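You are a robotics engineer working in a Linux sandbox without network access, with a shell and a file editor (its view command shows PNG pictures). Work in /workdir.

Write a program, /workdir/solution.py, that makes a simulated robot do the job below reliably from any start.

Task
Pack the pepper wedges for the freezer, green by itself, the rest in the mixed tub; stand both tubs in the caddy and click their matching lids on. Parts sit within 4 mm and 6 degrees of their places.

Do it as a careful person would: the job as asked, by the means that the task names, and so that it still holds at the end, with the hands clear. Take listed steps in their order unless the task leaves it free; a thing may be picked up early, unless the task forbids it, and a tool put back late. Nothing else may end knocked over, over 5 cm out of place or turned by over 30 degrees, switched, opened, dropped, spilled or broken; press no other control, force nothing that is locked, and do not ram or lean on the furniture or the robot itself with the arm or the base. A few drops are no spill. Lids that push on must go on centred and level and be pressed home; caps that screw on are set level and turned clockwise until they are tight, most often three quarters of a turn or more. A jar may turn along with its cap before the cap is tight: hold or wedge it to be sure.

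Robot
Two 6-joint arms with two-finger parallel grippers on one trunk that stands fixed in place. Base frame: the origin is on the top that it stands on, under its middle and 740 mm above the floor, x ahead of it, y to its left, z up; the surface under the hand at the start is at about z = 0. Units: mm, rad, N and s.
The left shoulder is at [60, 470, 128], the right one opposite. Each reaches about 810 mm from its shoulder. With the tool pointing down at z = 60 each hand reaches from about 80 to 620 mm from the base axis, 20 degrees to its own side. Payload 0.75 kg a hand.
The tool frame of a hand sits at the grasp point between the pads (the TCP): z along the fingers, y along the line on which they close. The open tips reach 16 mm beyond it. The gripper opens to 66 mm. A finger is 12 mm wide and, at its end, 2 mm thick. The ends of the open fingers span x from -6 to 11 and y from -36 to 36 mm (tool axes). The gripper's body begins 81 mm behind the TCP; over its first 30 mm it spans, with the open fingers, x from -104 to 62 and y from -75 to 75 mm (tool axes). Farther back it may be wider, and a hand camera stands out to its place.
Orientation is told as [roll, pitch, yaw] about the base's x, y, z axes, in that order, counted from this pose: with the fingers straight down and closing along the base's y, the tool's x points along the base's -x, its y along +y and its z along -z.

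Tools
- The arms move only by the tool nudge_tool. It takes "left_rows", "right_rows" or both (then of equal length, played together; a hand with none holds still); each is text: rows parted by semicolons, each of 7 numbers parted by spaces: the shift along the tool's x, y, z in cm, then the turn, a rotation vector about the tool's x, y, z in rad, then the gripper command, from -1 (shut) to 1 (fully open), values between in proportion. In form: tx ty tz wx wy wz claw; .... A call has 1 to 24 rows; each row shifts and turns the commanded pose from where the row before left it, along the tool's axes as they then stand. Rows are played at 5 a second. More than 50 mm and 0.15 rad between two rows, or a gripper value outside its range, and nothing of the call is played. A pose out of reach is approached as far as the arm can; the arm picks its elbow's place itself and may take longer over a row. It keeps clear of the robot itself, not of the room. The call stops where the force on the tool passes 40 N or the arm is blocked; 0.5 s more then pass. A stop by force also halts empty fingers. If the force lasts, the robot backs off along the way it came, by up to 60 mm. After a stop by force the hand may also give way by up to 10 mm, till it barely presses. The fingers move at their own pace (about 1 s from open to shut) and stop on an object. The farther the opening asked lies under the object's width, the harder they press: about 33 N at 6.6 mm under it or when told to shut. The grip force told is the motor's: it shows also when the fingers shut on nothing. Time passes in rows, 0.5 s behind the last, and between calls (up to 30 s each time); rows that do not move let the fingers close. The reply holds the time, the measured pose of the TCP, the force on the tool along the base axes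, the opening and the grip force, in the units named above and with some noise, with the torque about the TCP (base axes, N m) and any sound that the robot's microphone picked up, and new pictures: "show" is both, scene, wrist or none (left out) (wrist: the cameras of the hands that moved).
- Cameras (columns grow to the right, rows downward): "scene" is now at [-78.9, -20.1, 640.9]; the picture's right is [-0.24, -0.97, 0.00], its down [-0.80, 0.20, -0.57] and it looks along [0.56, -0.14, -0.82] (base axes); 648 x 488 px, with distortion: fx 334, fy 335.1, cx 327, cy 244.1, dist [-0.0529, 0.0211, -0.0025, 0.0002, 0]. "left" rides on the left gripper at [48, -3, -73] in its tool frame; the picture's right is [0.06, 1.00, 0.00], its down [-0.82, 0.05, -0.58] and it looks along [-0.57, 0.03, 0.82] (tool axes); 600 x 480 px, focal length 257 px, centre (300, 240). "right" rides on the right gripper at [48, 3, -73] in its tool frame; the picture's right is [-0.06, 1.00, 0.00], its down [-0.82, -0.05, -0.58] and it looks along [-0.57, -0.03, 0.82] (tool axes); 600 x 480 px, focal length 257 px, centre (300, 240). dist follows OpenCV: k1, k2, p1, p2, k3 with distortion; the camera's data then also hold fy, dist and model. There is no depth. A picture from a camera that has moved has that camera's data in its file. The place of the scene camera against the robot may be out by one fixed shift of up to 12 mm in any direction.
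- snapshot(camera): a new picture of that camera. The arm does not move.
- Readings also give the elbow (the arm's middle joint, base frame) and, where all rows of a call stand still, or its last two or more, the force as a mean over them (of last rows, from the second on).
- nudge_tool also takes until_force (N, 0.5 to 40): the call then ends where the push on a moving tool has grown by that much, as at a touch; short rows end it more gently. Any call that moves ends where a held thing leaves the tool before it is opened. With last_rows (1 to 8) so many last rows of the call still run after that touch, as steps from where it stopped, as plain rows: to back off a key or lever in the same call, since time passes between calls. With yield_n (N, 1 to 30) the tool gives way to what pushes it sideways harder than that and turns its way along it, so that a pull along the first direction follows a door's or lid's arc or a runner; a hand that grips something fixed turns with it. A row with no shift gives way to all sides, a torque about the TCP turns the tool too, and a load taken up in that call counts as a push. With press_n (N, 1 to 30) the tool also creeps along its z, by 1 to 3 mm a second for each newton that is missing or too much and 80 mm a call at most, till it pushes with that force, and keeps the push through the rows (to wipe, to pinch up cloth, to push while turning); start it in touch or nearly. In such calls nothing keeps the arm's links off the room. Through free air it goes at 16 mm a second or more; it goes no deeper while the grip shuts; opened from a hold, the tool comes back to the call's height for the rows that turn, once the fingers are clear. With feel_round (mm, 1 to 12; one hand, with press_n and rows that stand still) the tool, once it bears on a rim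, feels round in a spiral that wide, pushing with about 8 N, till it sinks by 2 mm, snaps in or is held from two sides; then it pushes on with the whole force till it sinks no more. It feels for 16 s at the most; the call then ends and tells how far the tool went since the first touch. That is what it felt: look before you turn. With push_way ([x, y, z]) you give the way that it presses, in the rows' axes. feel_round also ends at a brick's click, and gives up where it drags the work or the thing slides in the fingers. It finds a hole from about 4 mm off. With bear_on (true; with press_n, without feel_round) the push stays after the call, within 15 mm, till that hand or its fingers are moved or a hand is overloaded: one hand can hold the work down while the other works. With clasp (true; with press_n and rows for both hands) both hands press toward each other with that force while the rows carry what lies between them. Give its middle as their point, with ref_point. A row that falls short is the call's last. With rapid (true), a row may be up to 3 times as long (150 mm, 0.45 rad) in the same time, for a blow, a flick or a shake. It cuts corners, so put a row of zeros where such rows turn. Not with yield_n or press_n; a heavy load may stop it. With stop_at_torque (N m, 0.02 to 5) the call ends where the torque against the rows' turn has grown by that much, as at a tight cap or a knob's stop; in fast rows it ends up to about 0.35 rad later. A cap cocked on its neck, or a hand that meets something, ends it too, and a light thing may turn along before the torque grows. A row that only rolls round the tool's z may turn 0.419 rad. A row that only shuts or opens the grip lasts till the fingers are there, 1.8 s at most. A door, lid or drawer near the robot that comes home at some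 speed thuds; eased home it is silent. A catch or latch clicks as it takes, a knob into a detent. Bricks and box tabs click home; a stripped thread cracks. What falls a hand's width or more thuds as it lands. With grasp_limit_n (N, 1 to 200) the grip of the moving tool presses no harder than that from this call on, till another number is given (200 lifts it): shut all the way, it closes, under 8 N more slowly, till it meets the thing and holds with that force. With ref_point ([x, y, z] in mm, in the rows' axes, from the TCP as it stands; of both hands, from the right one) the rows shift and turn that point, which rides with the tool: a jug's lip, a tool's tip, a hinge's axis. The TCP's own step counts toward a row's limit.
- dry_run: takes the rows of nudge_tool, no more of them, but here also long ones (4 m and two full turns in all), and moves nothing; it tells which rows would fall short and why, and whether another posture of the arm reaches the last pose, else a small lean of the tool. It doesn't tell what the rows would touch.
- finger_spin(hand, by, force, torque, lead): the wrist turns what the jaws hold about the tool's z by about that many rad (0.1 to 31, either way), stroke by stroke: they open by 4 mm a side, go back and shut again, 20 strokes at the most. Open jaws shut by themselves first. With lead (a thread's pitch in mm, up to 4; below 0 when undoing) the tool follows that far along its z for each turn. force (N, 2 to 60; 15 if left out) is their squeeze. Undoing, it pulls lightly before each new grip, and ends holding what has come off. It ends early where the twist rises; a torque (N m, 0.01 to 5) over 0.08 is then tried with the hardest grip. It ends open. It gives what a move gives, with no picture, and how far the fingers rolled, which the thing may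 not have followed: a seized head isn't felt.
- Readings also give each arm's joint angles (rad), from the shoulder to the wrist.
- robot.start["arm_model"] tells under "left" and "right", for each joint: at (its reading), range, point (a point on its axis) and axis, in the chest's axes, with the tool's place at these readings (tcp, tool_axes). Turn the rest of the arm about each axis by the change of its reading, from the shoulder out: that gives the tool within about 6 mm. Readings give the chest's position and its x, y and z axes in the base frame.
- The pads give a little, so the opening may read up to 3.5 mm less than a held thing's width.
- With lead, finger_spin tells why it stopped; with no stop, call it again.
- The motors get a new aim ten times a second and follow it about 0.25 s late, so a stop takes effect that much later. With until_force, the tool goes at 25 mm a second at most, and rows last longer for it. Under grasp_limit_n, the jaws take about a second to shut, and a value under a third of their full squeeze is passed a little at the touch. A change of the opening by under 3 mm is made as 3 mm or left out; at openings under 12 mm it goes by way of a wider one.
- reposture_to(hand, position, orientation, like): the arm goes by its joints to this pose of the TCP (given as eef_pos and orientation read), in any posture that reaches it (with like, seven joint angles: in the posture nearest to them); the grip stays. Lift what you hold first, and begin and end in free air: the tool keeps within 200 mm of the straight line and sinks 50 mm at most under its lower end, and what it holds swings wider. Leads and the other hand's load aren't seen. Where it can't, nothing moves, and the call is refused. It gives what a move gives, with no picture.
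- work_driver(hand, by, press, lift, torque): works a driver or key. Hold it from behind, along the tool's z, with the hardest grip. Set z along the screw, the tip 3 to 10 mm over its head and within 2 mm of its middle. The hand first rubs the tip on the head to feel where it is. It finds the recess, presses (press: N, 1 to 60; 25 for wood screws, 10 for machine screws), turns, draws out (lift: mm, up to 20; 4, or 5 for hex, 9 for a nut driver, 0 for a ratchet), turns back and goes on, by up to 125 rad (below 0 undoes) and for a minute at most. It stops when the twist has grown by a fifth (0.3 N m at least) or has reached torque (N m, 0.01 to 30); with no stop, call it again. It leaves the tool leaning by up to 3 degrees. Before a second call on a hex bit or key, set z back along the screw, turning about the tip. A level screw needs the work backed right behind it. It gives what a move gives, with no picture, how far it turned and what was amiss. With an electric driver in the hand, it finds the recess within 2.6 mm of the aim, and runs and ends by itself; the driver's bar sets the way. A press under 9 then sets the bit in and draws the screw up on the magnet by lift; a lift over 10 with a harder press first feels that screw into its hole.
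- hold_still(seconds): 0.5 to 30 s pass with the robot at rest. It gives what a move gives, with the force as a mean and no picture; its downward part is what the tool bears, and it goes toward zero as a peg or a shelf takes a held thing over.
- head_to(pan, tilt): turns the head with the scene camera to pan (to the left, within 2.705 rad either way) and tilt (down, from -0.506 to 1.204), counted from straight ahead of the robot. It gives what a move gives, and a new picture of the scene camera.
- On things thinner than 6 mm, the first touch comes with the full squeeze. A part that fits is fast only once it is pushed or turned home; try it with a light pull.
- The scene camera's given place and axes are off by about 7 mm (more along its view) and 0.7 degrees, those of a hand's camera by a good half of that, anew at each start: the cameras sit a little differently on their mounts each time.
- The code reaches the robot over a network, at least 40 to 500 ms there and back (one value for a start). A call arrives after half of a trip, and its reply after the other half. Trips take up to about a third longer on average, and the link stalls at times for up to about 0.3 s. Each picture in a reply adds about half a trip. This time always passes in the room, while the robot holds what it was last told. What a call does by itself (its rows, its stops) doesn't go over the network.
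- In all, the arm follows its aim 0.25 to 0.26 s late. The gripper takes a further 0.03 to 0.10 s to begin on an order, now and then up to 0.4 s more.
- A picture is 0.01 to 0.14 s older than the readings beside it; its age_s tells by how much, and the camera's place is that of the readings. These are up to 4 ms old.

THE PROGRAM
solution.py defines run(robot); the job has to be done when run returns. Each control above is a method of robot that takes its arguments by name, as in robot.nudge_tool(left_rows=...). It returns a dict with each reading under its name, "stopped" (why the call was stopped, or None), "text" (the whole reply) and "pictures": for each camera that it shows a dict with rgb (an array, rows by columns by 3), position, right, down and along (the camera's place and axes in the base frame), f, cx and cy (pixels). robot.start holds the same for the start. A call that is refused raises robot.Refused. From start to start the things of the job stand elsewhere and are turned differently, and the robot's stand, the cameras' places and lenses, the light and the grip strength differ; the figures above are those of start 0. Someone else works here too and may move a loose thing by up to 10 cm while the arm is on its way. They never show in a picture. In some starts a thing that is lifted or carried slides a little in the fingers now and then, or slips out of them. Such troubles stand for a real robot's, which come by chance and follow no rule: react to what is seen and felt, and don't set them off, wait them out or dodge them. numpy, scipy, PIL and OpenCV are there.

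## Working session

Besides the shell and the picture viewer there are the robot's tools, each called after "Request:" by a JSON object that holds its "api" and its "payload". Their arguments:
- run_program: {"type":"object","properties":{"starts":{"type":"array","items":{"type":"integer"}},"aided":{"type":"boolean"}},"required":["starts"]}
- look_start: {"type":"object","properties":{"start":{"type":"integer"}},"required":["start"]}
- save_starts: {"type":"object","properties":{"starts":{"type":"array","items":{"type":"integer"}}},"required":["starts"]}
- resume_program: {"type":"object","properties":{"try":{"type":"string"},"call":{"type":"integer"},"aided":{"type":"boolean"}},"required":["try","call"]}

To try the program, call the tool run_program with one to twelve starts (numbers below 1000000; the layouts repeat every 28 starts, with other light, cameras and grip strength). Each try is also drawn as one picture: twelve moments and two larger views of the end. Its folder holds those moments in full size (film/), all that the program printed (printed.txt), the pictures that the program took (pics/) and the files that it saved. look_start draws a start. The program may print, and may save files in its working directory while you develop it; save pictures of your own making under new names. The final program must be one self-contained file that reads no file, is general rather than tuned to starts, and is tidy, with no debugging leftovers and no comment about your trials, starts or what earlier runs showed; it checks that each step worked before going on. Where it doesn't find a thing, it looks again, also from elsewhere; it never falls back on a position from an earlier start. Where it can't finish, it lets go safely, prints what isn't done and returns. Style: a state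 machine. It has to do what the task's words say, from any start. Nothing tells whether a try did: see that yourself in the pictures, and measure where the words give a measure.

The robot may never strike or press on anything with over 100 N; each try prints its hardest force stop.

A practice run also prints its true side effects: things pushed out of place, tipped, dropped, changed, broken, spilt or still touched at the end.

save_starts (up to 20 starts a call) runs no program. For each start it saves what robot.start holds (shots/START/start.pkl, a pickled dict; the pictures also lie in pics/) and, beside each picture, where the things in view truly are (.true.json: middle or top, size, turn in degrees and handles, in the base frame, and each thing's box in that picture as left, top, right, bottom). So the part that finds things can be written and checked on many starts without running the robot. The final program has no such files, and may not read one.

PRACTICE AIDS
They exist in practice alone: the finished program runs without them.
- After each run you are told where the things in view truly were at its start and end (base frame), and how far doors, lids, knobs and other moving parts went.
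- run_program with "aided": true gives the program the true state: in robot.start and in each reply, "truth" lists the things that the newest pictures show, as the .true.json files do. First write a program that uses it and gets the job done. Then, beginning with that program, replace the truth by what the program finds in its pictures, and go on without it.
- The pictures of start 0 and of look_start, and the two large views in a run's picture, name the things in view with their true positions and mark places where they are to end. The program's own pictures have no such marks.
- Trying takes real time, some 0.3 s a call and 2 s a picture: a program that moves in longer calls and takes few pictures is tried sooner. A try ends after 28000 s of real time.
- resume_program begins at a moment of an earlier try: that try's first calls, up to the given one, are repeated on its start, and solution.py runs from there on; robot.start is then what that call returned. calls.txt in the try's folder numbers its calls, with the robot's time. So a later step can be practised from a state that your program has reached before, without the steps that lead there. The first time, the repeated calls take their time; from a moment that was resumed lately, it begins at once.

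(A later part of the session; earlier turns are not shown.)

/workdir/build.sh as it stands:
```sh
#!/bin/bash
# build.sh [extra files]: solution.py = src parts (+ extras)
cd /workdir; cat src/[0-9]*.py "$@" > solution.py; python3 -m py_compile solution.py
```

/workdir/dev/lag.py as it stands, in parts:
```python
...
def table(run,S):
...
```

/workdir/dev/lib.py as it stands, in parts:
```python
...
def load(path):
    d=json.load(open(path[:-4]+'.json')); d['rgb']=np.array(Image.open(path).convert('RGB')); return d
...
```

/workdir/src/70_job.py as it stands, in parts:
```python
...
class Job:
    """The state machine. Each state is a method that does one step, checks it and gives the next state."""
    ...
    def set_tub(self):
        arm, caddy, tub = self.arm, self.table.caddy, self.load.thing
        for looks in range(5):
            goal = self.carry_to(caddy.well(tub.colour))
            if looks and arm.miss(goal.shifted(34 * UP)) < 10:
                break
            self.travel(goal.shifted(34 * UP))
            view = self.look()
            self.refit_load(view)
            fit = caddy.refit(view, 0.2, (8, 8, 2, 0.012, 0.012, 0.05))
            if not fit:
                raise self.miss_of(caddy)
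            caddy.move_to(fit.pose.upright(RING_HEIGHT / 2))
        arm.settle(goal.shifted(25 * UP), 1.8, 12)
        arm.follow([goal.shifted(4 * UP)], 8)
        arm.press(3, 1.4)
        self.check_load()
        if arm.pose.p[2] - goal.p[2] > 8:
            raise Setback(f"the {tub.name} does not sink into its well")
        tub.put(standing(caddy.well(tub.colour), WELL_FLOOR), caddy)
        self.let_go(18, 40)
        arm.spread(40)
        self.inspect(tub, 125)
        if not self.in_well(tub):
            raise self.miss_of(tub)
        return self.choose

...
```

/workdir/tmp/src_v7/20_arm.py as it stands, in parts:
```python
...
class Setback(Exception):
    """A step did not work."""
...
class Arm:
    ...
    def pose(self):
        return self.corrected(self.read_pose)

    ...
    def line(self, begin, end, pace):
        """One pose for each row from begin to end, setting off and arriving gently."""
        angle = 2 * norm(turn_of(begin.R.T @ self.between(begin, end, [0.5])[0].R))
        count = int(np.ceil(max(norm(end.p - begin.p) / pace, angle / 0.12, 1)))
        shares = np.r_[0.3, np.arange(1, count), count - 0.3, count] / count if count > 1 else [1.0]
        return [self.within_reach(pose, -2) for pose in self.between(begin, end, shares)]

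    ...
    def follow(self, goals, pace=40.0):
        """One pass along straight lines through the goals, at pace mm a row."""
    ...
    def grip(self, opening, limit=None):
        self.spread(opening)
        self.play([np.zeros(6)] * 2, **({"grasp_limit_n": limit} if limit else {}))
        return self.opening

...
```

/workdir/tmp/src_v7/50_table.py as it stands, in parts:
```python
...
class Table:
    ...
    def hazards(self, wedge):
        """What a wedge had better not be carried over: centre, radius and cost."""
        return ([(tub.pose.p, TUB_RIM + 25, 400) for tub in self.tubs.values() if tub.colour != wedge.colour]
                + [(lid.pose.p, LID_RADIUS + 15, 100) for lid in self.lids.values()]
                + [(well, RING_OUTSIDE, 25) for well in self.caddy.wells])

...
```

View /workdir/tmp/a.png

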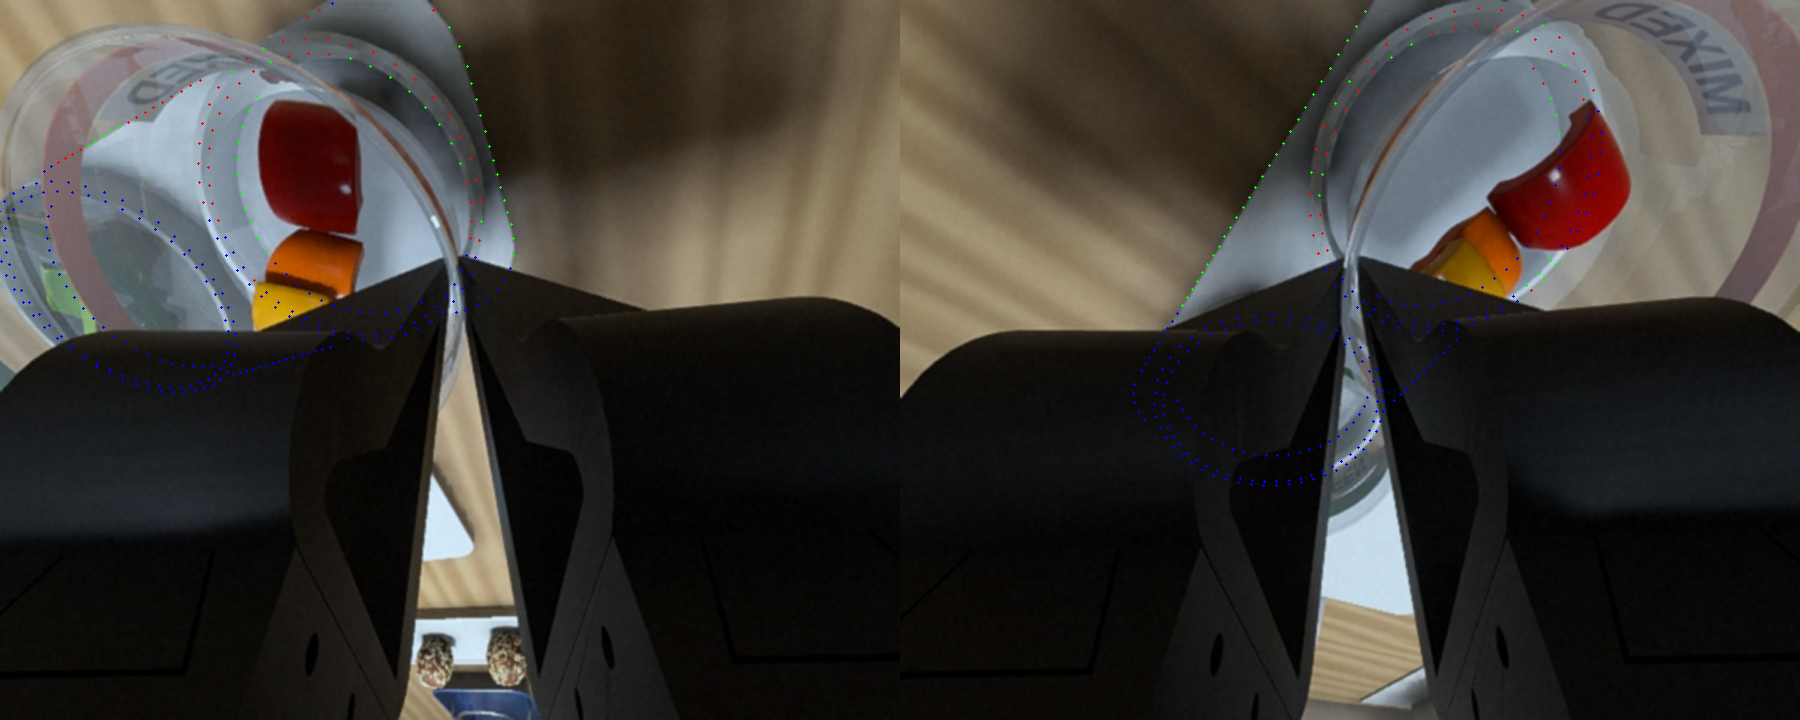

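```bash
cd /workdir; sed -i 's/caddy.refit(view, 0.2, /caddy.refit(view, 0.17, /' src/70_job.py; ls runs | sed 's/_.*//' | uniq -c | tr '\n' ' '; echo; grep -H "Setback" runs/01[3-9]_*/printed.txt runs/02*/printed.txt | sed 's/printed.txt//; s/\[[0-9]* /[/' | uniq -c | cut -c1-150 | grep -v "^ *[0-9]* runs/02[34]" | head -80; grep -l thud runs/0[12]*/trace.txt
```

```text
      1 003       1 004       1 005       1 006       1 007       1 008       1 009       2 010       1 011       1 012       1 013       1 014       1 015       6 016       5 018       5 019       5 020       5 021       5 022       5 025       5 026       5 027 
      1 runs/014_start0/:Setback: the fingers shut at 41 mm
      1 runs/014_start0/:Setback: the right hand was stopped: stopped in row 13 (right hand): the force on the tool passed its limit at 40 N (the read
      1 runs/014_start0/:Setback: the right hand was stopped: stopped in row 16 (right hand): the force on the tool passed its limit at 58 N (the read
      1 runs/014_start0/:Setback: the right hand was stopped: stopped in row 15 (right hand): the force on the tool passed its limit at 41 N (the read
      1 runs/014_start0/:Setback: the right hand was stopped: stopped in row 15 (right hand): the force on the tool passed its limit at 40 N (the read
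      1 runs/014_start0/:Setback: the right hand was stopped: stopped in row 16 (right hand): the force on the tool passed its limit at 40 N (the read
      1 runs/014_start0/:Setback: the right hand was stopped: stopped in row 15 (right hand): the force on the tool passed its limit at 40 N (the read
      1 runs/014_start0/:Setback: the right hand was stopped: stopped in row 16 (right hand): the force on the tool passed its limit at 40 N (the read
      1 runs/014_start0/:Setback: a wedge is not where it was
      1 runs/014_start0/:Setback: the left hand was stopped: stopped in row 13 (left hand): the force on the tool passed its limit at 40 N (the readin
      1 runs/014_start0/:Setback: the left hand was stopped: stopped in row 14 (left hand): the force on the tool passed its limit at 40 N (the readin
      1 runs/014_start0/:Setback: the right hand was stopped: stopped in row 16 (right hand): the force on the tool passed its limit at 40 N (the read
      1 runs/014_start0/:Setback: the left hand was stopped: stopped in row 14 (left hand): the force on the tool passed its limit at 42 N (the readin
      1 runs/014_start0/:Setback: the left hand was stopped: stopped in row 14 (left hand): the force on the tool passed its limit at 45 N (the readin
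      1 runs/014_start0/:Setback: the left hand was stopped: stopped in row 14 (left hand): the force on the tool passed its limit at 40 N (the readin
      1 runs/014_start0/:Setback: a wedge is not where it was
      1 runs/014_start0/:Setback: the left hand was stopped: stopped in row 14 (left hand): the force on the tool passed its limit at 44 N (the readin
      1 runs/014_start0/:Setback: a wedge is not where it was
      1 runs/014_start0/:Setback: the left hand was stopped: stopped in row 14 (left hand): the force on the tool passed its limit at 40 N (the readin
      1 runs/014_start0/:Setback: the right hand was stopped: stopped in row 16 (right hand): the force on the tool passed its limit at 40 N (the read
      1 runs/014_start0/:Setback: a wedge is not where it was
      1 runs/014_start0/:Setback: the left hand was stopped: stopped in row 15 (left hand): the force on the tool passed its limit at 42 N (the readin
      1 runs/014_start0/:Setback: the left hand was stopped: stopped in row 3 (left hand): the force on the tool passed its limit at 60 N (the reading
      1 runs/014_start0/:Setback: the right hand was stopped: stopped in row 16 (right hand): the force on the tool passed its limit at 40 N (the read
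      2 runs/014_start0/:Setback: the left hand was stopped: stopped in row 13 (left hand): the force on the tool passed its limit at 40 N (the readin
      1 runs/014_start0/:Setback: the left hand was stopped: stopped in row 14 (left hand): the force on the tool passed its limit at 40 N (the readin
      2 runs/014_start0/:Setback: the left hand was stopped: stopped in row 13 (left hand): the force on the tool passed its limit at 40 N (the readin
      1 runs/014_start0/:Setback: the left hand was stopped: stopped in row 14 (left hand): the force on the tool passed its limit at 73 N (the readin
      1 runs/015_start0/:Setback: the green tub is not where it was
      1 runs/015_start0/:Setback: the mixed tub does not stand in its well
      2 runs/015_start0/:Setback: the caddy is not in clear view
      1 runs/015_start0/:Setback: the right hand stopped in row 3 (right hand): the force on the tool passed its limit at 40 N (the readings are from 
      1 runs/015_start0/:Setback: the caddy is not in clear view
      1 runs/016_start13/:[pick_wedge] Setback: the right hand stopped in row 4 (right hand): the held thing left the tool; the commanded pose is now 
      5 runs/016_start13/:[set_tub] Setback: the caddy is not where it was
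      5 runs/016_start17/:[set_tub] Setback: the caddy is not where it was
      1 runs/016_start2/:[drop_wedge] Setback: the right hand stopped in row 12 (right hand): the held thing left the tool; the commanded pose is now 
      1 runs/016_start2/:[pick_wedge] Setback: the right hand stopped in row 4 (right hand): the force on the tool passed its limit at 47 N (the readi
      1 runs/016_start2/:[pick_wedge] Setback: the right hand stopped in row 4 (right hand): the force on the tool passed its limit at 46 N (the readi
      1 runs/016_start2/:[pick_wedge] Setback: the right hand stopped in row 5 (right hand): the force on the tool passed its limit at 48 N (the readi
      1 runs/016_start2/:[pick_wedge] Setback: the right hand stopped in row 4 (right hand): the force on the tool passed its limit at 48 N (the readi
      1 runs/016_start2/:[pick_wedge] Setback: the right hand stopped in row 5 (right hand): the force on the tool passed its limit at 42 N (the readi
      3 runs/016_start2/:[set_tub] Setback: the green tub does not sink into its well
      1 runs/016_start20/:[set_tub] Setback: the mixed tub does not show in the hand as it should
      1 runs/016_start4/:[set_tub] Setback: the caddy is not where it was
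      1 runs/016_start4/:[set_tub] Setback: the green tub does not show in the hand as it should
      1 runs/016_start4/:[put_down] Setback: the green tub does not show in the hand as it should
      1 runs/016_start4/:[set_tub] Setback: the green tub does not show in the hand as it should
      2 runs/016_start4/:[put_down] Setback: the green tub does not show in the hand as it should
      2 runs/016_start4/:[set_tub] Setback: the green tub does not show in the hand as it should
      1 runs/016_start4/:[put_down] Setback: the green tub does not show in the hand as it should
      1 runs/018_start15/:[press_lid] Setback: the right hand stopped in row 14 (right hand): the force on the tool passed its limit at 59 N (the read
      1 runs/019_start7/:[pick_lid] Setback: the mixed tub's lid is not where it was
      1 runs/020_start11/:[pick_wedge] Setback: the left hand stopped in row 4 (left hand): the held thing left the tool; the commanded pose is now th
      1 runs/020_start11/:[pick_wedge] Setback: the left hand stopped in row 5 (left hand): the held thing left the tool; the commanded pose is now th
      2 runs/020_start11/:[pick_wedge] Setback: the left hand stopped in row 4 (left hand): the held thing left the tool; the commanded pose is now th
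      1 runs/020_start8/:[pick_wedge] Setback: the right hand stopped in row 5 (right hand): the held thing left the tool; the commanded pose is now t
      1 runs/020_start9/:[relay_wedge] Setback: the left hand stopped in row 5 (left hand): the held thing left the tool; the commanded pose is now th
      1 runs/020_start9/:[put_down] Setback: the left hand stopped in row 4 (left hand): the held thing left the tool; the commanded pose is now the m
      1 runs/021_start11/:[pick_wedge] Setback: the grasp keeps shifting
      1 runs/021_start12/:[pick_wedge] Setback: the load has slipped out
      1 runs/021_start12/:[drop_wedge] Setback: the wedge does not show in the green tub
      2 runs/021_start12/:[pick_wedge] Setback: the left hand stopped in row 4 (left hand): the held thing left the tool; the commanded pose is now th
      1 runs/021_start12/:[pick_wedge] Setback: the left hand stopped in row 5 (left hand): the held thing left the tool; the commanded pose is now th
      1 runs/021_start12/:[pick_wedge] Setback: the left hand stopped in row 4 (left hand): the held thing left the tool; the commanded pose is now th
      2 runs/021_start19/:[pick_wedge] Setback: the right hand has come down on something
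      1 runs/021_start19/:[pick_wedge] Setback: the right hand stopped in row 3 (right hand): the held thing left the tool; the commanded pose is now 
      1 runs/021_start19/:[pick_wedge] Setback: the right hand stopped in row 4 (right hand): the held thing left the tool; the commanded pose is now 
      1 runs/021_start19/:[pick_wedge] Setback: the right hand has come down on something
      1 runs/021_start19/:[pick_wedge] Setback: the grasp keeps shifting
      1 runs/021_start19/:[check_lid] Setback: the mixed tub's lid is not where it was
      1 runs/021_start19/:[put_down] Setback: the right hand stopped in row 12 (right hand): the force on the tool passed its limit at 46 N (the readi
      1 runs/021_start19/:[put_down] Setback: the right hand stopped in row 3 (right hand): the force on the tool passed its limit at 50 N (the readin
      1 runs/021_start19/:[put_down] Setback: the right hand stopped in row 3 (right hand): the force on the tool passed its limit at 53 N (the readin
      1 runs/021_start19/:[put_down] Setback: the right hand stopped in row 10 (right hand): the force on the tool passed its limit at 47 N (the readi
      1 runs/021_start19/:[put_down] Setback: the right hand stopped in row 3 (right hand): the force on the tool passed its limit at 50 N (the readin
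      1 runs/021_start19/:[put_down] Setback: the right hand stopped in row 3 (right hand): the force on the tool passed its limit at 47 N (the readin
      1 runs/021_start19/:[put_down] Setback: the right hand stopped in row 3 (right hand): the force on the tool passed its limit at 43 N (the readin
      1 runs/021_start19/:[put_down] Setback: the right hand stopped in row 10 (right hand): the force on the tool passed its limit at 47 N (the readi
      1 runs/021_start19/:[put_down] Setback: the right hand stopped in row 9 (right hand): the force on the tool passed its limit at 60 N (the readin
```

```bash
cd /workdir; cat > dev/fault.py <<'E'


# ===== dev fault injection =====
_travel=Job.travel
def _faulty(self,goal):
    if 'rng' not in _T:
        _T['rng']=np.random.default_rng(int(abs(self.link.robot.start['left_eef_pos'][0])*1000)+_SEED)
        r=_T['rng']; _T['faults']={'drop_wedge':[int(r.integers(0,6))],'set_tub':[int(r.integers(0,2))],'press_lid':[int(r.integers(0,2))]}; _T['seen']={}
    st=_T.get('state'); 
    if self.load and st in _T['faults'] and _T.get('lastload') is not self.load:
        _T['lastload']=self.load; k=_T['seen'][st]=_T['seen'].get(st,-1)+1
        if k in _T['faults'][st]:
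            arm=self.arm; hazards=self.table.hazards(self.load.thing) if self.load.is_wedge else ()
            route=self.table.route(arm,goal,self.points,self.carried,hazards)
            path=[p for a,b in zip([arm.pose]+route,route) for p in arm.line(a,b,25)]
            share=_T['rng'].choice(_SHARES); path=path[:max(1,int(share*len(path)))]
            arm.follow(path[::3]+path[-1:],30)
            arm.grip(arm.opening+14); arm.grip(0)
            raise Setback(f'INJECTED slip of {getattr(self.load.thing,"name","wedge")} at {np.round(arm.pose.p)} share {share}')
    _travel(self,goal)
Job.travel=_faulty
_SEED=0; _SHARES=[.35,.55,.7,.8,.9,1.0]
E
./build.sh dev/hook.py dev/fault.py
```

```text
(no output)
```

Request:
{"api": "run_program", "payload": {"starts": [27,1011,1023,1024,1009], "aided": true}}

```text
start 27: the program ran to its end; ended at 578 s after 330 calls; force stops 0; side effects: none; picture: runs/028_start27/film.png
truly, at the start (base frame, mm): freezer caddy middle [361.0, -188.0, 11.0], turned 172.0 degrees; green pepper tub middle [288.0, -342.0, 27.0], turned -97.0 degrees; mixed pepper tub middle [427.0, -324.0, 27.0], turned -91.0 degrees; green pepper wedge middle [325.0, -71.0, 8.0], turned 128.0 degrees; green pepper wedge middle [299.0, 108.0, 18.0], turned -47.0 degrees; green pepper wedge middle [390.0, 9.0, 18.0], turned 22.0 degrees; red pepper wedge middle [166.0, 41.0, 13.0], turned 145.0 degrees; orange pepper wedge middle [326.0, 23.0, 18.0], turned 138.0 degrees; yellow pepper wedge middle [422.0, 94.0, 13.0], turned -72.0 degrees; tub lid middle [591.0, -481.0, 13.0], turned 153.0 degrees; tub lid middle [250.0, -492.0, 13.0], turned 75.0 degrees; small white chopping board middle [299.0, 32.0, 5.0], turned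 -59.0 degrees; rice ball middle [303.0, 279.0, 23.0], turned -90.0 degrees; rice ball middle [373.0, 289.0, 23.0], turned -20.0 degrees; oblong plate middle [373.0, 284.0, 6.0], turned -90.0 degrees; rice ball middle [443.0, 279.0, 23.0], turned 50.0 degrees
truly, at the end (base frame, mm): freezer caddy middle [400.0, -180.0, 11.0], turned 172.0 degrees; green pepper tub middle [456.0, -190.0, 31.0], turned -98.0 degrees; mixed pepper tub middle [342.0, -174.0, 31.0], turned -64.0 degrees; green pepper wedge middle [447.0, -209.0, 16.0], turned 24.0 degrees; red pepper wedge middle [338.0, -189.0, 16.0], turned -139.0 degrees; tub lid middle [456.0, -190.0, 65.0], turned 174.0 degrees; tub lid middle [342.0, -174.0, 65.0], turned -5.0 degrees; pepper roaster middle [358.0, 509.0, 16.0], turned -90.0 degrees; rice ball middle [303.0, 279.0, 23.0], turned -90.0 degrees; rice ball middle [373.0, 289.0, 23.0], turned -20.0 degrees; oblong plate middle [373.0, 284.0, 6.0], turned -90.0 degrees; rice ball middle [443.0, 279.0, 23.0], turned 50.0 degrees; cored red pepper middle [466.0, 725.0, 38.0], turned -90.0 degrees; leaflet middle [632.0, 489.0, 133.0], turned -90.0 degrees; bamboo chopping board middle [378.0, 771.0, 5.0], turned -90.0 degrees
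[151 drop_wedge] Setback: INJECTED slip of wedge at [ 420. -308.  123.] share 0.9
[201 set_tub] Setback: INJECTED slip of green tub at [ 345. -182.   89.] share 0.8
[297 press_lid] Setback: INJECTED slip of mixed tub's lid at [ 269. -441.  104.] share 0.35
[330 withdraw] Not done: only 2 wedges were seen into the mixed tub
calls 330 t 578.1 cpu 33 MB 162

start 1011: the program ran to its end; ended at 731 s after 395 calls; force stops 0; side effects: none; picture: runs/028_start1011/film.png
truly, at the start (base frame, mm): freezer caddy middle [308.0, -172.0, 11.0], turned -84.0 degrees; green pepper tub middle [238.0, -369.0, 27.0], turned -1.0 degrees; mixed pepper tub middle [396.0, -365.0, 27.0], turned -91.0 degrees; green pepper wedge middle [189.0, -81.0, 8.0], turned 141.0 degrees; green pepper wedge middle [286.0, 115.0, 23.0], turned 104.0 degrees; green pepper wedge middle [378.0, -13.0, 13.0], turned -110.0 degrees; red pepper wedge middle [213.0, 109.0, 18.0], turned -126.0 degrees; orange pepper wedge middle [294.0, 40.0, 18.0], turned 20.0 degrees; yellow pepper wedge middle [327.0, 83.0, 18.0], turned -178.0 degrees; tub lid middle [499.0, -520.0, 13.0], turned -28.0 degrees; tub lid middle [279.0, -507.0, 13.0], turned 161.0 degrees; small white chopping board middle [280.0, 76.0, 5.0], turned -96.0 degrees; leaflet middle [570.0, -132.0, 133.0], turned -90.0 degrees; rice ball middle [253.0, 279.0, 23.0], turned -90.0 degrees; rice ball middle [323.0, 289.0, 23.0], turned -20.0 degrees; rice ball middle [393.0, 279.0, 23.0], turned 50.0 degrees
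truly, at the end (base frame, mm): freezer caddy middle [310.0, -169.0, 11.0], turned -84.0 degrees; green pepper tub middle [306.0, -112.0, 31.0], turned 30.0 degrees; mixed pepper tub middle [315.0, -226.0, 31.0], turned -62.0 degrees; green pepper wedge middle [302.0, -109.0, 25.0], turned 155.0 degrees; orange pepper wedge middle [298.0, -239.0, 16.0], turned 42.0 degrees; yellow pepper wedge middle [321.0, -212.0, 16.0], turned 49.0 degrees; tub lid middle [306.0, -112.0, 65.0], turned 98.0 degrees; tub lid middle [315.0, -226.0, 65.0], turned -84.0 degrees; pepper roaster middle [308.0, 509.0, 16.0], turned -90.0 degrees; rice ball middle [323.0, 289.0, 23.0], turned -20.0 degrees; rice ball middle [253.0, 279.0, 23.0], turned -90.0 degrees; cored yellow pepper middle [240.0, 726.0, 38.0], turned -84.0 degrees; cored green pepper middle [328.0, 726.0, 38.0], turned -78.0 degrees; oblong plate middle [323.0, 284.0, 6.0], turned -90.0 degrees; rice ball middle [393.0, 279.0, 23.0], turned 50.0 degrees; leaflet middle [582.0, 489.0, 133.0], turned -90.0 degrees
[27 drop_wedge] Setback: INJECTED slip of wedge at [ 340. -282.   72.] share 0.55
[220 set_tub] Setback: INJECTED slip of mixed tub at [ 343. -270.  120.] share 0.8
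[277 press_lid] Setback: INJECTED slip of mixed tub's lid at [ 305. -294.  105.] share 0.8
[287 pick_lid] Setback: the mixed tub's lid is not where it was
[294 pick_lid] Setback: the mixed tub's lid is not where it was
[301 pick_lid] Setback: the mixed tub's lid is not where it was
[307 pick_lid] Setback: the mixed tub's lid is not where it was
[313 pick_lid] Setback: the mixed tub's lid is not where it was
[319 pick_lid] Setback: the mixed tub's lid is not where it was
[335 pick_lid] Setback: the grasp keeps shifting
[341 pick_lid] Setback: the mixed tub's lid is not where it was
[395 withdraw] Done: both tubs are packed, in the caddy and shut.
calls 395 t 731.0 cpu 45 MB 163

start 1023: the program ran to its end; ended at 776 s after 385 calls; force stops 0; side effects: none; picture: runs/028_start1023/film.png
truly, at the start (base frame, mm): freezer caddy middle [324.0, -170.0, 11.0], turned -95.0 degrees; green pepper tub middle [95.0, -260.0, 27.0], turned -65.0 degrees; mixed pepper tub middle [385.0, -380.0, 27.0], turned -101.0 degrees; green pepper wedge middle [164.0, 72.0, 8.0], turned -140.0 degrees; green pepper wedge middle [274.0, 96.0, 18.0], turned -154.0 degrees; green pepper wedge middle [433.0, 78.0, 18.0], turned -137.0 degrees; red pepper wedge middle [183.0, 156.0, 8.0], turned -161.0 degrees; orange pepper wedge middle [259.0, 37.0, 18.0], turned -155.0 degrees; yellow pepper wedge middle [349.0, 156.0, 8.0], turned 89.0 degrees; tub lid middle [552.0, -501.0, 13.0], turned -123.0 degrees; tub lid middle [227.0, -475.0, 13.0], turned 18.0 degrees; small white chopping board middle [343.0, 47.0, 5.0], turned -90.0 degrees; rice ball middle [393.0, 279.0, 23.0], turned 50.0 degrees; rice ball middle [323.0, 289.0, 23.0], turned -20.0 degrees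; rice ball middle [253.0, 279.0, 23.0], turned -90.0 degrees; oblong plate middle [323.0, 284.0, 6.0], turned -90.0 degrees
truly, at the end (base frame, mm): freezer caddy middle [322.0, -171.0, 11.0], turned -95.0 degrees; green pepper tub middle [325.0, -115.0, 31.0], turned -76.0 degrees; mixed pepper tub middle [317.0, -230.0, 31.0], turned -72.0 degrees; green pepper wedge middle [325.0, -103.0, 24.0], turned -114.0 degrees; red pepper wedge middle [321.0, -234.0, 24.0], turned -134.0 degrees; orange pepper wedge middle [300.0, -244.0, 16.0], turned -135.0 degrees; tub lid middle [325.0, -115.0, 65.0], turned 86.0 degrees; tub lid middle [317.0, -230.0, 65.0], turned 87.0 degrees; pepper roaster middle [308.0, 509.0, 16.0], turned -90.0 degrees; rice ball middle [323.0, 289.0, 23.0], turned -20.0 degrees; rice ball middle [253.0, 279.0, 23.0], turned -90.0 degrees; oblong plate middle [323.0, 284.0, 6.0], turned -90.0 degrees; cored green pepper middle [328.0, 726.0, 38.0], turned -78.0 degrees; rice ball middle [393.0, 279.0, 23.0], turned 50.0 degrees; leaflet middle [582.0, 489.0, 133.0], turned -90.0 degrees; cored red pepper middle [416.0, 725.0, 38.0], turned -90.0 degrees
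[182 drop_wedge] Setback: INJECTED slip of wedge at [ 344. -358.  113.] share 0.9
[259 set_tub] Setback: INJECTED slip of mixed tub at [ 343. -270.   88.] share 1.0
[282 pick_lid] Setback: the green tub's lid is not where it was
[307 press_lid] Setback: INJECTED slip of green tub's lid at [ 327. -114.  102.] share 1.0
[385 withdraw] Done: both tubs are packed, in the caddy and shut.
calls 385 t 776.0 cpu 43 MB 163

start 1024: the program ran to its end; ended at 679 s after 371 calls; force stops 0; side effects: none; picture: runs/028_start1024/film.png
truly, at the start (base frame, mm): freezer caddy middle [274.0, -105.0, 11.0], turned -161.0 degrees; green pepper tub middle [275.0, -332.0, 27.0], turned -100.0 degrees; mixed pepper tub middle [401.0, -292.0, 27.0], turned -89.0 degrees; green pepper wedge middle [233.0, 29.0, 18.0], turned -176.0 degrees; green pepper wedge middle [280.0, 183.0, 13.0], turned -9.0 degrees; green pepper wedge middle [417.0, 39.0, 18.0], turned 5.0 degrees; red pepper wedge middle [301.0, 233.0, 8.0], turned 49.0 degrees; orange pepper wedge middle [356.0, 44.0, 18.0], turned 23.0 degrees; yellow pepper wedge middle [525.0, 174.0, 8.0], turned -168.0 degrees; tub lid middle [423.0, -432.0, 13.0], turned -129.0 degrees; tub lid middle [264.0, -476.0, 13.0], turned 106.0 degrees; small white chopping board middle [323.0, 89.0, 5.0], turned -85.0 degrees; leaflet middle [620.0, -120.0, 133.0], turned -87.0 degrees; rice ball middle [303.0, 329.0, 23.0], turned -90.0 degrees; rice ball middle [373.0, 339.0, 23.0], turned -20.0 degrees; rice ball middle [443.0, 329.0, 23.0], turned 50.0 degrees
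truly, at the end (base frame, mm): freezer caddy middle [275.0, -103.0, 11.0], turned -161.0 degrees; green pepper tub middle [330.0, -86.0, 31.0], turned -70.0 degrees; mixed pepper tub middle [219.0, -123.0, 31.0], turned -52.0 degrees; tub lid middle [330.0, -86.0, 65.0], turned -162.0 degrees; tub lid middle [219.0, -123.0, 65.0], turned -162.0 degrees; pepper roaster middle [358.0, 559.0, 16.0], turned -90.0 degrees; rice ball middle [303.0, 329.0, 23.0], turned -90.0 degrees; rice ball middle [373.0, 339.0, 23.0], turned -20.0 degrees; oblong plate middle [373.0, 334.0, 6.0], turned -90.0 degrees; rice ball middle [443.0, 329.0, 23.0], turned 50.0 degrees; leaflet middle [632.0, 539.0, 133.0], turned -90.0 degrees; cored red pepper middle [466.0, 775.0, 38.0], turned -90.0 degrees; bamboo chopping board middle [378.0, 821.0, 5.0], turned -90.0 degrees
[161 drop_wedge] Setback: INJECTED slip of wedge at [ 404. -298.  122.] share 1.0
[271 set_tub] Setback: INJECTED slip of mixed tub at [ 271. -169.  104.] share 0.9
[321 press_lid] Setback: INJECTED slip of mixed tub's lid at [ 234. -219.  105.] share 0.8
[371 withdraw] Not done: only 2 wedges were seen into the mixed tub
calls 371 t 679.3 cpu 35 MB 164

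start 1009: the program ran to its end; ended at 1465 s after 701 calls; force stops 0; side effects: none; picture: runs/028_start1009/film.png
truly, at the start (base frame, mm): freezer caddy middle [352.0, -110.0, 11.0], turned -94.0 degrees; green pepper tub middle [172.0, -308.0, 27.0], turned 128.0 degrees; mixed pepper tub middle [336.0, -356.0, 27.0], turned -79.0 degrees; green pepper wedge middle [223.0, 52.0, 18.0], turned -37.0 degrees; green pepper wedge middle [302.0, 151.0, 18.0], turned -101.0 degrees; green pepper wedge middle [338.0, 87.0, 18.0], turned 92.0 degrees; red pepper wedge middle [252.0, 217.0, 8.0], turned 127.0 degrees; orange pepper wedge middle [289.0, 79.0, 18.0], turned -7.0 degrees; yellow pepper wedge middle [460.0, 144.0, 8.0], turned -88.0 degrees; tub lid middle [477.0, -439.0, 13.0], turned 21.0 degrees; tub lid middle [201.0, -146.0, 13.0], turned 63.0 degrees; small white chopping board middle [323.0, 104.0, 5.0], turned -90.0 degrees; leaflet middle [582.0, -121.0, 133.0], turned -90.0 degrees; rice ball middle [393.0, 329.0, 23.0], turned 50.0 degrees; rice ball middle [323.0, 339.0, 23.0], turned -20.0 degrees; rice ball middle [253.0, 329.0, 23.0], turned -90.0 degrees
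truly, at the end (base frame, mm): freezer caddy middle [352.0, -114.0, 11.0], turned -95.0 degrees; green pepper tub middle [358.0, -59.0, 31.0], turned 12.0 degrees; mixed pepper tub middle [347.0, -169.0, 31.0], turned -57.0 degrees; green pepper wedge middle [401.0, -286.0, 24.0], turned -172.0 degrees; green pepper wedge middle [353.0, -66.0, 16.0], turned 125.0 degrees; green pepper wedge middle [347.0, -31.0, 21.0], turned 4.0 degrees; red pepper wedge middle [332.0, -179.0, 16.0], turned 41.0 degrees; orange pepper wedge middle [355.0, -164.0, 23.0], turned -140.0 degrees; yellow pepper wedge middle [363.0, -155.0, 16.0], turned -139.0 degrees; tub lid middle [378.0, -289.0, 13.0], turned 9.0 degrees; tub lid middle [201.0, -146.0, 13.0], turned 63.0 degrees; small white chopping board middle [332.0, 100.0, 5.0], turned -90.0 degrees; leaflet middle [582.0, -121.0, 133.0], turned -90.0 degrees; pepper roaster middle [308.0, 559.0, 16.0], turned -90.0 degrees; rice ball middle [323.0, 339.0, 23.0], turned -20.0 degrees; rice ball middle [253.0, 329.0, 23.0], turned -90.0 degrees
ck: the green tub is not where it was
[384 drop_wedge] Setback: the green tub is not where it was
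[414 drop_wedge] Setback: the green tub is not where it was
[442 drop_wedge] Setback: the green tub is not where it was
[471 drop_wedge] Setback: the green tub is not where it was
[501 drop_wedge] Setback: the green tub is not where it was
[531 drop_wedge] Setback: the green tub is not where it was
[559 drop_wedge] Setback: the green tub is not where it was
[589 drop_wedge] Setback: the green tub is not where it was
[617 drop_wedge] Setback: the green tub is not where it was
[653 pick_wedge] Setback: the right hand has come down on something
[669 pick_tub] Setback: the fingers have shut at 0 mm
[701 sight_tub] Traceback (most recent call last):
  File "solution.py", line 1893, in run
    try: job.run()
         ~~~~~~~^^
  File "solution.py", line 1304, in run
    state = state()
  File "solution.py", line 1849, in g
    r=f(self,*a,**k)
  File "solution.py", line 1721, in sight_tub
    self.inspect(tub, 150)
    ~~~~~~~~~~~~^^^^^^^^^^
  File "solution.py", line 1372, in inspect
    view = self.look_from_above(place, height + higher + 45 * thing.askew, higher / 30)
  File "solution.py", line 1347, in look_from_above
    self.travel(viewpoint(self.arm, self.table, place, height, self.points, self.carried, aside))
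    ~~~~~~~~~~~^^^^^^^^^^^^^^^^^^^^^^^^^^^^^^^^^^^^^^^^^^^^^^^^^^^^^^^^^^^^^^^^^^^^^^^^^^^^^^^^^^
  File "solution.py", line 1917, in _faulty
    _travel(self,goal)
    ~~~~~~~^^^^^^^^^^^
  File "solution.py", line 1326, in travel
    self.arm.follow(self.table.route(self.arm, goal, self.points, self.carried, hazards), 30 if self.load else 45)
    ~~~~~~~~~~~~~~~^^^^^^^^^^^^^^^^^^^^^^^^^^^^^^^^^^^^^^^^^^^^^^^^^^^^^^^^^^^^^^^^^^^^^^^^^^^^^^^^^^^^^^^^^^^^^^^
  File "solution.py", line 1849, in g
    r=f(self,*a,**k)
  File "solution.py", line 485, in follow
    reply = self.play(rows + [np.zeros(6)] * (2 if len(rows) < 3 else 1))
  File "solution.py", line 456, in play
    reply = self.link.call("nudge_tool", **{f"{self.side}_rows": text}, **options)
  File "solution.py", line 1850, in g
    if after: after(self,r,b,*a,**k)
              ~~~~~^^^^^^^^^^^^^^^^^
  File "solution.py", line 1855, in _call
    if _T['n']>700 or _tm.time()-_T.setdefault('t0',_tm.time())>3000: raise RuntimeError('dev cap')
                                                                      ^^^^^^^^^^^^^^^^^^^^^^^^^^^^^
RuntimeError: dev cap

calls 701 t 1464.7 cpu 122 MB 171
```

```bash
cd /workdir; grep -n "Setback" runs/028_start1009/trace.txt | cut -c1-140 | head -30; n=$(grep -n "Setback" runs/028_start1009/trace.txt | head -1 | cut -d: -f1); sed -n "$((n-12)),$((n+110))p" runs/028_start1009/trace.txt | cut -c1-190 | grep -v "level tilt"
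```

```text
203:Setback: INJECTED slip of wedge at [ 226. -308.  114.] share 0.9
331:Setback: INJECTED slip of mixed tub at [ 312. -165.  121.] share 0.7
369:Setback: INJECTED slip of green tub's lid at [ 372. -250.  118.] share 0.7
425:Setback: the green tub is not where it was
450:Setback: the green tub is not where it was
482:Setback: the green tub is not where it was
517:Setback: the green tub is not where it was
550:Setback: the green tub is not where it was
584:Setback: the green tub is not where it was
619:Setback: the green tub is not where it was
654:Setback: the green tub is not where it was
687:Setback: the green tub is not where it was
722:Setback: the green tub is not where it was
755:Setback: the green tub is not where it was
796:Setback: the right hand has come down on something
818:Setback: the fingers have shut at 0 mm
     152 to [220.4  -8.7  62.5] 2 miss [ 1.2 -0.5  0.1] 0.3 lean 0 tw -0.1 F [1.1, 2.6, 5.1]
     wedge [218.8 -11.9   6.9] axis z 0.0 crown z 1.0 misfit 0.5 (array([ 2.8, -0.9, -1.1]), [0.0, 15.0])
     154 to [220.1  -9.2  41.5] 1 miss [ 1.2 -0.4 -0. ] 0.3 lean 0 tw -0.1 F [1.0, 2.4, 5.4]
     155 to [220.1  -9.2  24.5] 1 miss [0.9 0.3 0.3] 0.1 lean 0 tw -0.1 F [1.8, 2.8, 5.1]
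     156 to [220.1  -9.2  20.5] 1 miss [ 0.6  0.7 -2.1] 0.1 lean 0 tw -0.1 F [2.0, 4.7, 5.2]
     press (2, 1.2) None moved [-0.1 -0.2 -1.2] F [-0.9, -5.5, 6.6]
     grip (0, 6) 26.5
     159 to [215.8  -6.5  47.3] 1 miss [ 2.4  0.4 -1.1] 0.3 lean 0 tw -0.1 F [-1.2, -0.2, -8.1]
[159] t=303 drop_wedge right 
     161 to [ 222.6 -305.7  115. ] 10 miss [ 3.4 -2.  -0.6] 0.3 lean 0 tw 0.0 F [8.6, 8.5, 0.3]
     grip (40.5,) 40.5
     grip (0,) 0.0
Setback: INJECTED slip of wedge at [ 226. -308.  114.] share 0.9
[163] t=317 recover right 
     grip (0,) 0.0
     grip (8.0,) 8.0
     166 to [ 226.1 -307.6  134.6] 1 miss [0.4 1.3 0.6] 0.3 lean 0 tw 0.0 F [2.9, 0.1, -8.9]
[166] t=321 survey right 
     167 to [ 280. -490.  260.] 2 miss [ 2.5  1.4 -3.5] 0.7 lean 0 tw 0.1 F [-7.8, 2.6, -8.1]
     wedges [('g', 270, -339, 6), ('m', 293, 77, 4)] leaflets [array([ 479.5, -126. ]), array([474.8, 472.4])]
[168] t=325 pick_wedge right ('green', array([ 270.5, -339.4,   12. ]))
     169 to [ 270.5 -339.4  105. ] 2 miss [ 0.6  0.1 -2.1] 0.3 lean 0 tw -0.0 F [1.9, -1.2, 5.9]
     wedge [ 277.  -343.2    6.9] axis z 0.0 crown z 1.0 misfit 0.3 (array([ 1. , -6.2, -1.1]), [0.0, 15.0])
     171 to [ 250.4 -341.9   63.1] 3 miss [-1.2 -1.1 -0.5] 0.3 lean 28 tw -0.4 F [-0.8, 0.7, 6.7]
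     wedge [ 282.3 -339.9    6.9] axis z 0.0 crown z 1.0 misfit 0.6 (array([ 6.3, -2.9, -1.1]), [0.0, 15.0])
     173 to [ 265.5 -338.5   44.5] 1 miss [1.2 0.6 0.5] 0.5 lean 28 tw -0.3 F [-6.8, -4.6, 4.8]
     174 to [ 273.4 -338.5   29.4] 1 miss [4.1 3.6 8.6] 2.5 lean 28 tw -0.3 F [-2.5, -5.5, 25.2]
     175 to [ 275.3 -338.5   25.9] 1 miss [8.  3.4 9.7] 3.0 lean 28 tw -0.3 F [-0.8, -6.2, 35.3]
     press (2, 1.2) None moved [ -9.6  -4.7 -12.3] F [-0.7, 1.6, 9.8]
     grip (0, 6) 26.0
     178 to [ 273.2 -339.7   52.9] 1 miss [2.9 1.3 3.2] 1.0 lean 27 tw -0.3 F [2.0, -0.5, -10.3]
[178] t=342 drop_wedge right 
     179 to [ 175.7 -316.8  125. ] 4 miss [ 0.6 -0.2  0.6] 0.5 lean 0 tw -0.0 F [7.7, 8.1, 0.6]
     sight green tub True [ 143.3 -316.1   -0.1] [ 3.3 -5.1] merit 0.49 
     181 to [ 126.4 -314.6   86.9] 1 miss [ 0.7 -0.6  1.2] 0.2 lean 0 tw -1.3 F [6.2, 6.9, 2.9]
     182 to [ 126.4 -314.6   48.9] 1 miss [ 1.1 -0.2  0.5] 0.1 lean 0 tw -1.3 F [0.1, 0.3, 7.4]
     grip (34.0,) 34.0
     184 to [ 127.7 -315.1  125.5] 1 miss [-0.   1.2  0.7] 0.4 lean 0 tw -1.2 F [0.4, 2.3, -8.7]
     sight green tub True [ 143.8 -317.6    0.9] [ 3.8 -6.6] merit 0.57 
     186 to [ 280. -490.  260.] 2 miss [ 1.1  2.4 -1.2] 0.4 lean 0 tw 0.1 F [-7.4, 2.0, -8.3]
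[186] t=360 pick_wedge left ('mixed', array([293.2,  76.7,  12. ]))
     187 to [293.2  76.7 105. ] 2 miss [-0.3  1.9 -2.9] 0.4 lean 0 tw -0.0 F [-8.3, 14.7, -2.7]
     wedge [292.6  76.   16.9] axis z 0.0 crown z 1.0 misfit 0.3 (array([-3.4, -4. , -1.1]), [10.0, 25.0])
     189 to [295.6  75.8  72.5] 2 miss [ 0.7  0.6 -1.4] 0.3 lean 0 tw 0.9 F [-0.7, 0.3, 5.1]
     wedge [293.4  76.5  16.9] axis z 0.0 crown z 1.0 misfit 0.5 (array([-2.6, -3.5, -1.1]), [10.0, 25.0])
     191 to [296.3  76.3  51.5] 1 miss [ 0.8 -0.9  1. ] 0.4 lean 0 tw 0.9 F [0.8, -2.8, 4.9]
     192 to [296.3  76.3  34.5] 1 miss [ 1.2  0.  -0.6] 0.3 lean 0 tw 0.9 F [1.3, -3.8, 5.6]
     193 to [296.3  76.3  30.5] 1 miss [ 0.8 -0.4 -1.1] 0.3 lean 0 tw 0.9 F [2.3, -2.2, 5.8]
     press (2, 1.2) None moved [-0.3 -0.1 -3. ] F [-1.3, 2.0, 9.9]
     grip (0, 6) 26.0
     196 to [297.6  76.4  56.4] 1 miss [-1.2 -1.1 -0.8] 0.2 lean 0 tw 0.9 F [0.3, 2.3, -7.9]
[196] t=377 relay_wedge left 
     197 to [250.  -20.   45.5] 3 miss [ 0.8 -1.3 -1.5] 0.5 lean 0 tw -0.8 F [3.3, -4.5, 4.9]
     198 to [250.  -20.   24.5] 1 miss [-0.8  0.8 -2.1] 0.2 lean 0 tw -0.8 F [2.5, -3.8, 5.1]
     199 to [250.  -20.   20.5] 1 miss [-0.7 -0.2 -2.8] 0.1 lean 0 tw -0.8 F [1.6, -4.3, 3.4]
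     grip (34.0,) 34.0
     201 to [249.1 -20.   52.5] 1 miss [-0.3  0.6  0.7] 0.2 lean 0 tw -0.8 F [-1.6, 1.3, -7.2]
     202 to [280. 490. 260.] 2 miss [-1.1 -0.2 -2.5] 0.4 lean 0 tw -0.1 F [-8.5, -2.4, -9.7]
[202] t=393 pick_wedge right ('mixed', array([251.2, -17.2,  11.1]))
     203 to [251.2 -17.2 105. ] 2 miss [-4.1 -1.1 -1.7] 0.6 lean 0 tw -0.0 F [-5.8, -17.2, -4.3]
     wedge [258.9 -14.4   6.9] axis z 0.0 crown z 1.0 misfit 0.5 (array([ 3.9, -0.4, -1.1]), [0.0, 15.0])
     205 to [260.4 -11.8  62.5] 2 miss [-2.2  0.8  0.7] 0.4 lean 0 tw -0.1 F [1.0, 3.3, 5.8]
     wedge [258.  -14.2   6.9] axis z 0.0 crown z 1.0 misfit 0.3 (array([ 3. , -0.2, -1.1]), [0.0, 15.0])
     207 to [259.5 -11.6  41.5] 1 miss [0.6 0.5 0.2] 0.3 lean 0 tw -0.1 F [0.1, 3.4, 5.0]
     208 to [259.5 -11.6  24.5] 1 miss [0.7 0.2 0.2] 0.2 lean 0 tw -0.1 F [0.2, 3.1, 4.3]
     209 to [259.5 -11.6  20.5] 1 miss [ 0.4 -0.3 -0.5] 0.3 lean 0 tw -0.1 F [1.3, 0.4, 4.4]
     press (2, 1.2) None moved [ 0.1  0.5 -3.1] F [2.9, 6.6, 10.8]
     grip (0, 6) 25.8
     212 to [254.3  -8.7  46.7] 1 miss [ 3.1 -0.1  0.5] 0.5 lean 0 tw -0.1 F [0.7, 1.6, -7.9]
[212] t=410 drop_wedge right 
     213 to [ 336.7 -363.5  125. ] 2 miss [ 0.2 -0.8 -0.9] 0.5 lean 0 tw -0.0 F [11.9, 4.3, -1.4]
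     sight mixed tub True [ 345.1 -366.8    0.4] [ 0.1 -4.8] merit 0.45 
     215 to [ 362.9 -360.1   83.4] 1 miss [ 0.5 -0.3 -0.8] 0.3 lean 0 tw 0.0 F [-9.5, -2.3, 0.6]
     216 to [ 362.9 -360.1   45.4] 1 miss [-0.4 -1.3 -1.4] 0.5 lean 0 tw 0.0 F [2.5, 0.6, 5.8]
     grip (33.5,) 33.5
     218 to [ 362.8 -360.9  123.3] 1 miss [ 0.4 -0.   1.1] 0.1 lean 1 tw 0.0 F [1.0, 0.6, -8.3]
     sight mixed tub True [ 345.1 -366.4    0.1] [ 0.1 -4.4] merit 0.63 
[219] t=422 survey right 
     220 to [ 280. -490.  260.] 2 miss [-1.5  0.   2. ] 0.4 lean 0 tw 0.1 F [0.1, 1.8, -8.5]
     wedges [] leaflets [array([ 479.9, -125.8]), array([474.3, 510.3])]
[221] t=426 pick_tub right 
     222 to [ 350.8 -113.1  135. ] 2 miss [ 1.3 -1.4 -1. ] 0.3 lean 0 tw -0.0 F [-9.6, -12.8, -3.8]
     sight caddy True [ 354.4 -112.4   -0.2] [ 2.4 -2.4] merit 0.58 
     224 to [ 142.4 -316.6  125. ] 2 miss [ 1.1  0.8 -0.3] 0.4 lean 0 tw -0.0 F [6.5, 9.5, 1.1]
     sight green tub True [ 144.3 -316.4   -0.2] [ 4.3 -5.4] merit 0.63 
     226 to [ 173.4 -360.8   95.4] 2 miss [-0.2  0.5 -0.8] 0.3 lean 7 tw -0.1 F [6.6, 6.5, 3.5]
     sight green tub True [ 142.2 -314.5   -1.4] [ 2.2 -3.5] merit 0.55 
     228 to [ 181.8 -349.8   94.3] 2 miss [ 1.1  0.  -0.8] 0.2 lean 7 tw 0.1 F [-7.2, -7.3, -1.3]
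     sight green tub True [ 142.2 -313.8   -0.1] [ 2.2 -2.8] merit 0.60 
     230 to [ 179.9 -347.3   73.2] 1 miss [-0.7 -1.  -1.3] 0.5 lean 7 tw 0.1 F [0.6, -2.3, 8.0]
     231 to [ 178.3 -345.7   54.8] 1 miss [-0.5 -0.3 -0.5] 0.5 lean 7 tw 0.1 F [1.4, -0.2, 8.0]
     232 to [ 178.  -345.4   50.9] 1 miss [-1.2  1.1 -0.9] 0.3 lean 7 tw 0.1 F [0.2, 0.9, 7.4]
     grip (0, 200) 2.0
     234 to [ 176.7 -344.4   79.7] 1 miss [1.  0.9 1.5] 0.3 lean 7 tw 0.1 F [2.6, 1.1, -10.0]
[234] t=446 set_tub right 
     235 to [ 375.  -101.    87.6] 3 miss [-0.9 -1.7 -1.4] 0.5 lean 7 tw -0.6 F [2.3, 2.3, 4.1]
     load shift [ 0.2 -0.8 -4.7] [-1.5  1.3  0.2]
     caddy refit (array([-2.3,  0.9,  1. ]), '0.38')
     237 to [370.9 -99.8  84.2] 1 miss [ 0.2 -0.1  1.3] 0.4 lean 7 tw -0.6 F [14.0, 14.0, 0.0]
     238 to [370.9 -99.8  63.2] 1 miss [ 0.4  1.2 -1.7] 0.3 lean 7 tw -0.6 F [2.4, 1.1, 6.2]
     press (3, 1.4) None moved [-0.1  0.3 -3.8] F [2.3, 1.9, 8.1]
     grip (9.8,) 9.5
     241 to [ 370.9 -103.6   97.7] 1 miss [2.  0.8 0.5] 0.3 lean 7 tw -0.6 F [-0.3, -0.6, -7.4]
     242 to [357.3 -54.7 125. ] 2 miss [ 1.  -0.4 -1.9] 0.4 lean 0 tw -0.0 F [-11.6, -18.1, -4.7]
     sight green tub False [357.3 -54.7   4. ] [ 2.3 -2.7] merit -1.00 
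     244 to [357.3 -54.7 165. ] 2 miss [-0.3  1.2  1.6] 0.4 lean 0 tw 1.5 F [-8.9, -13.0, -7.6]
     sight green tub True [357.2 -52.3   3.1] [ 2.2 -0.3] merit 0.40 
[245] t=466 survey right 
     246 to [ 280. -490.  260.] 2 miss [-3.1  0.  -2.5] 0.6 lean 0 tw 0.1 F [3.0, 1.7, -6.3]
     wedges [] leaflets [array([ 480. , -125.7]), array([474.8, 472.1])]
[247] t=473 pick_tub right 
     248 to [ 351.8 -113.8  135. ] 2 miss [ 1.6 -1.5 -0.2] 0.4 lean 0 tw -0.0 F [-9.6, -12.7, -3.9]
```

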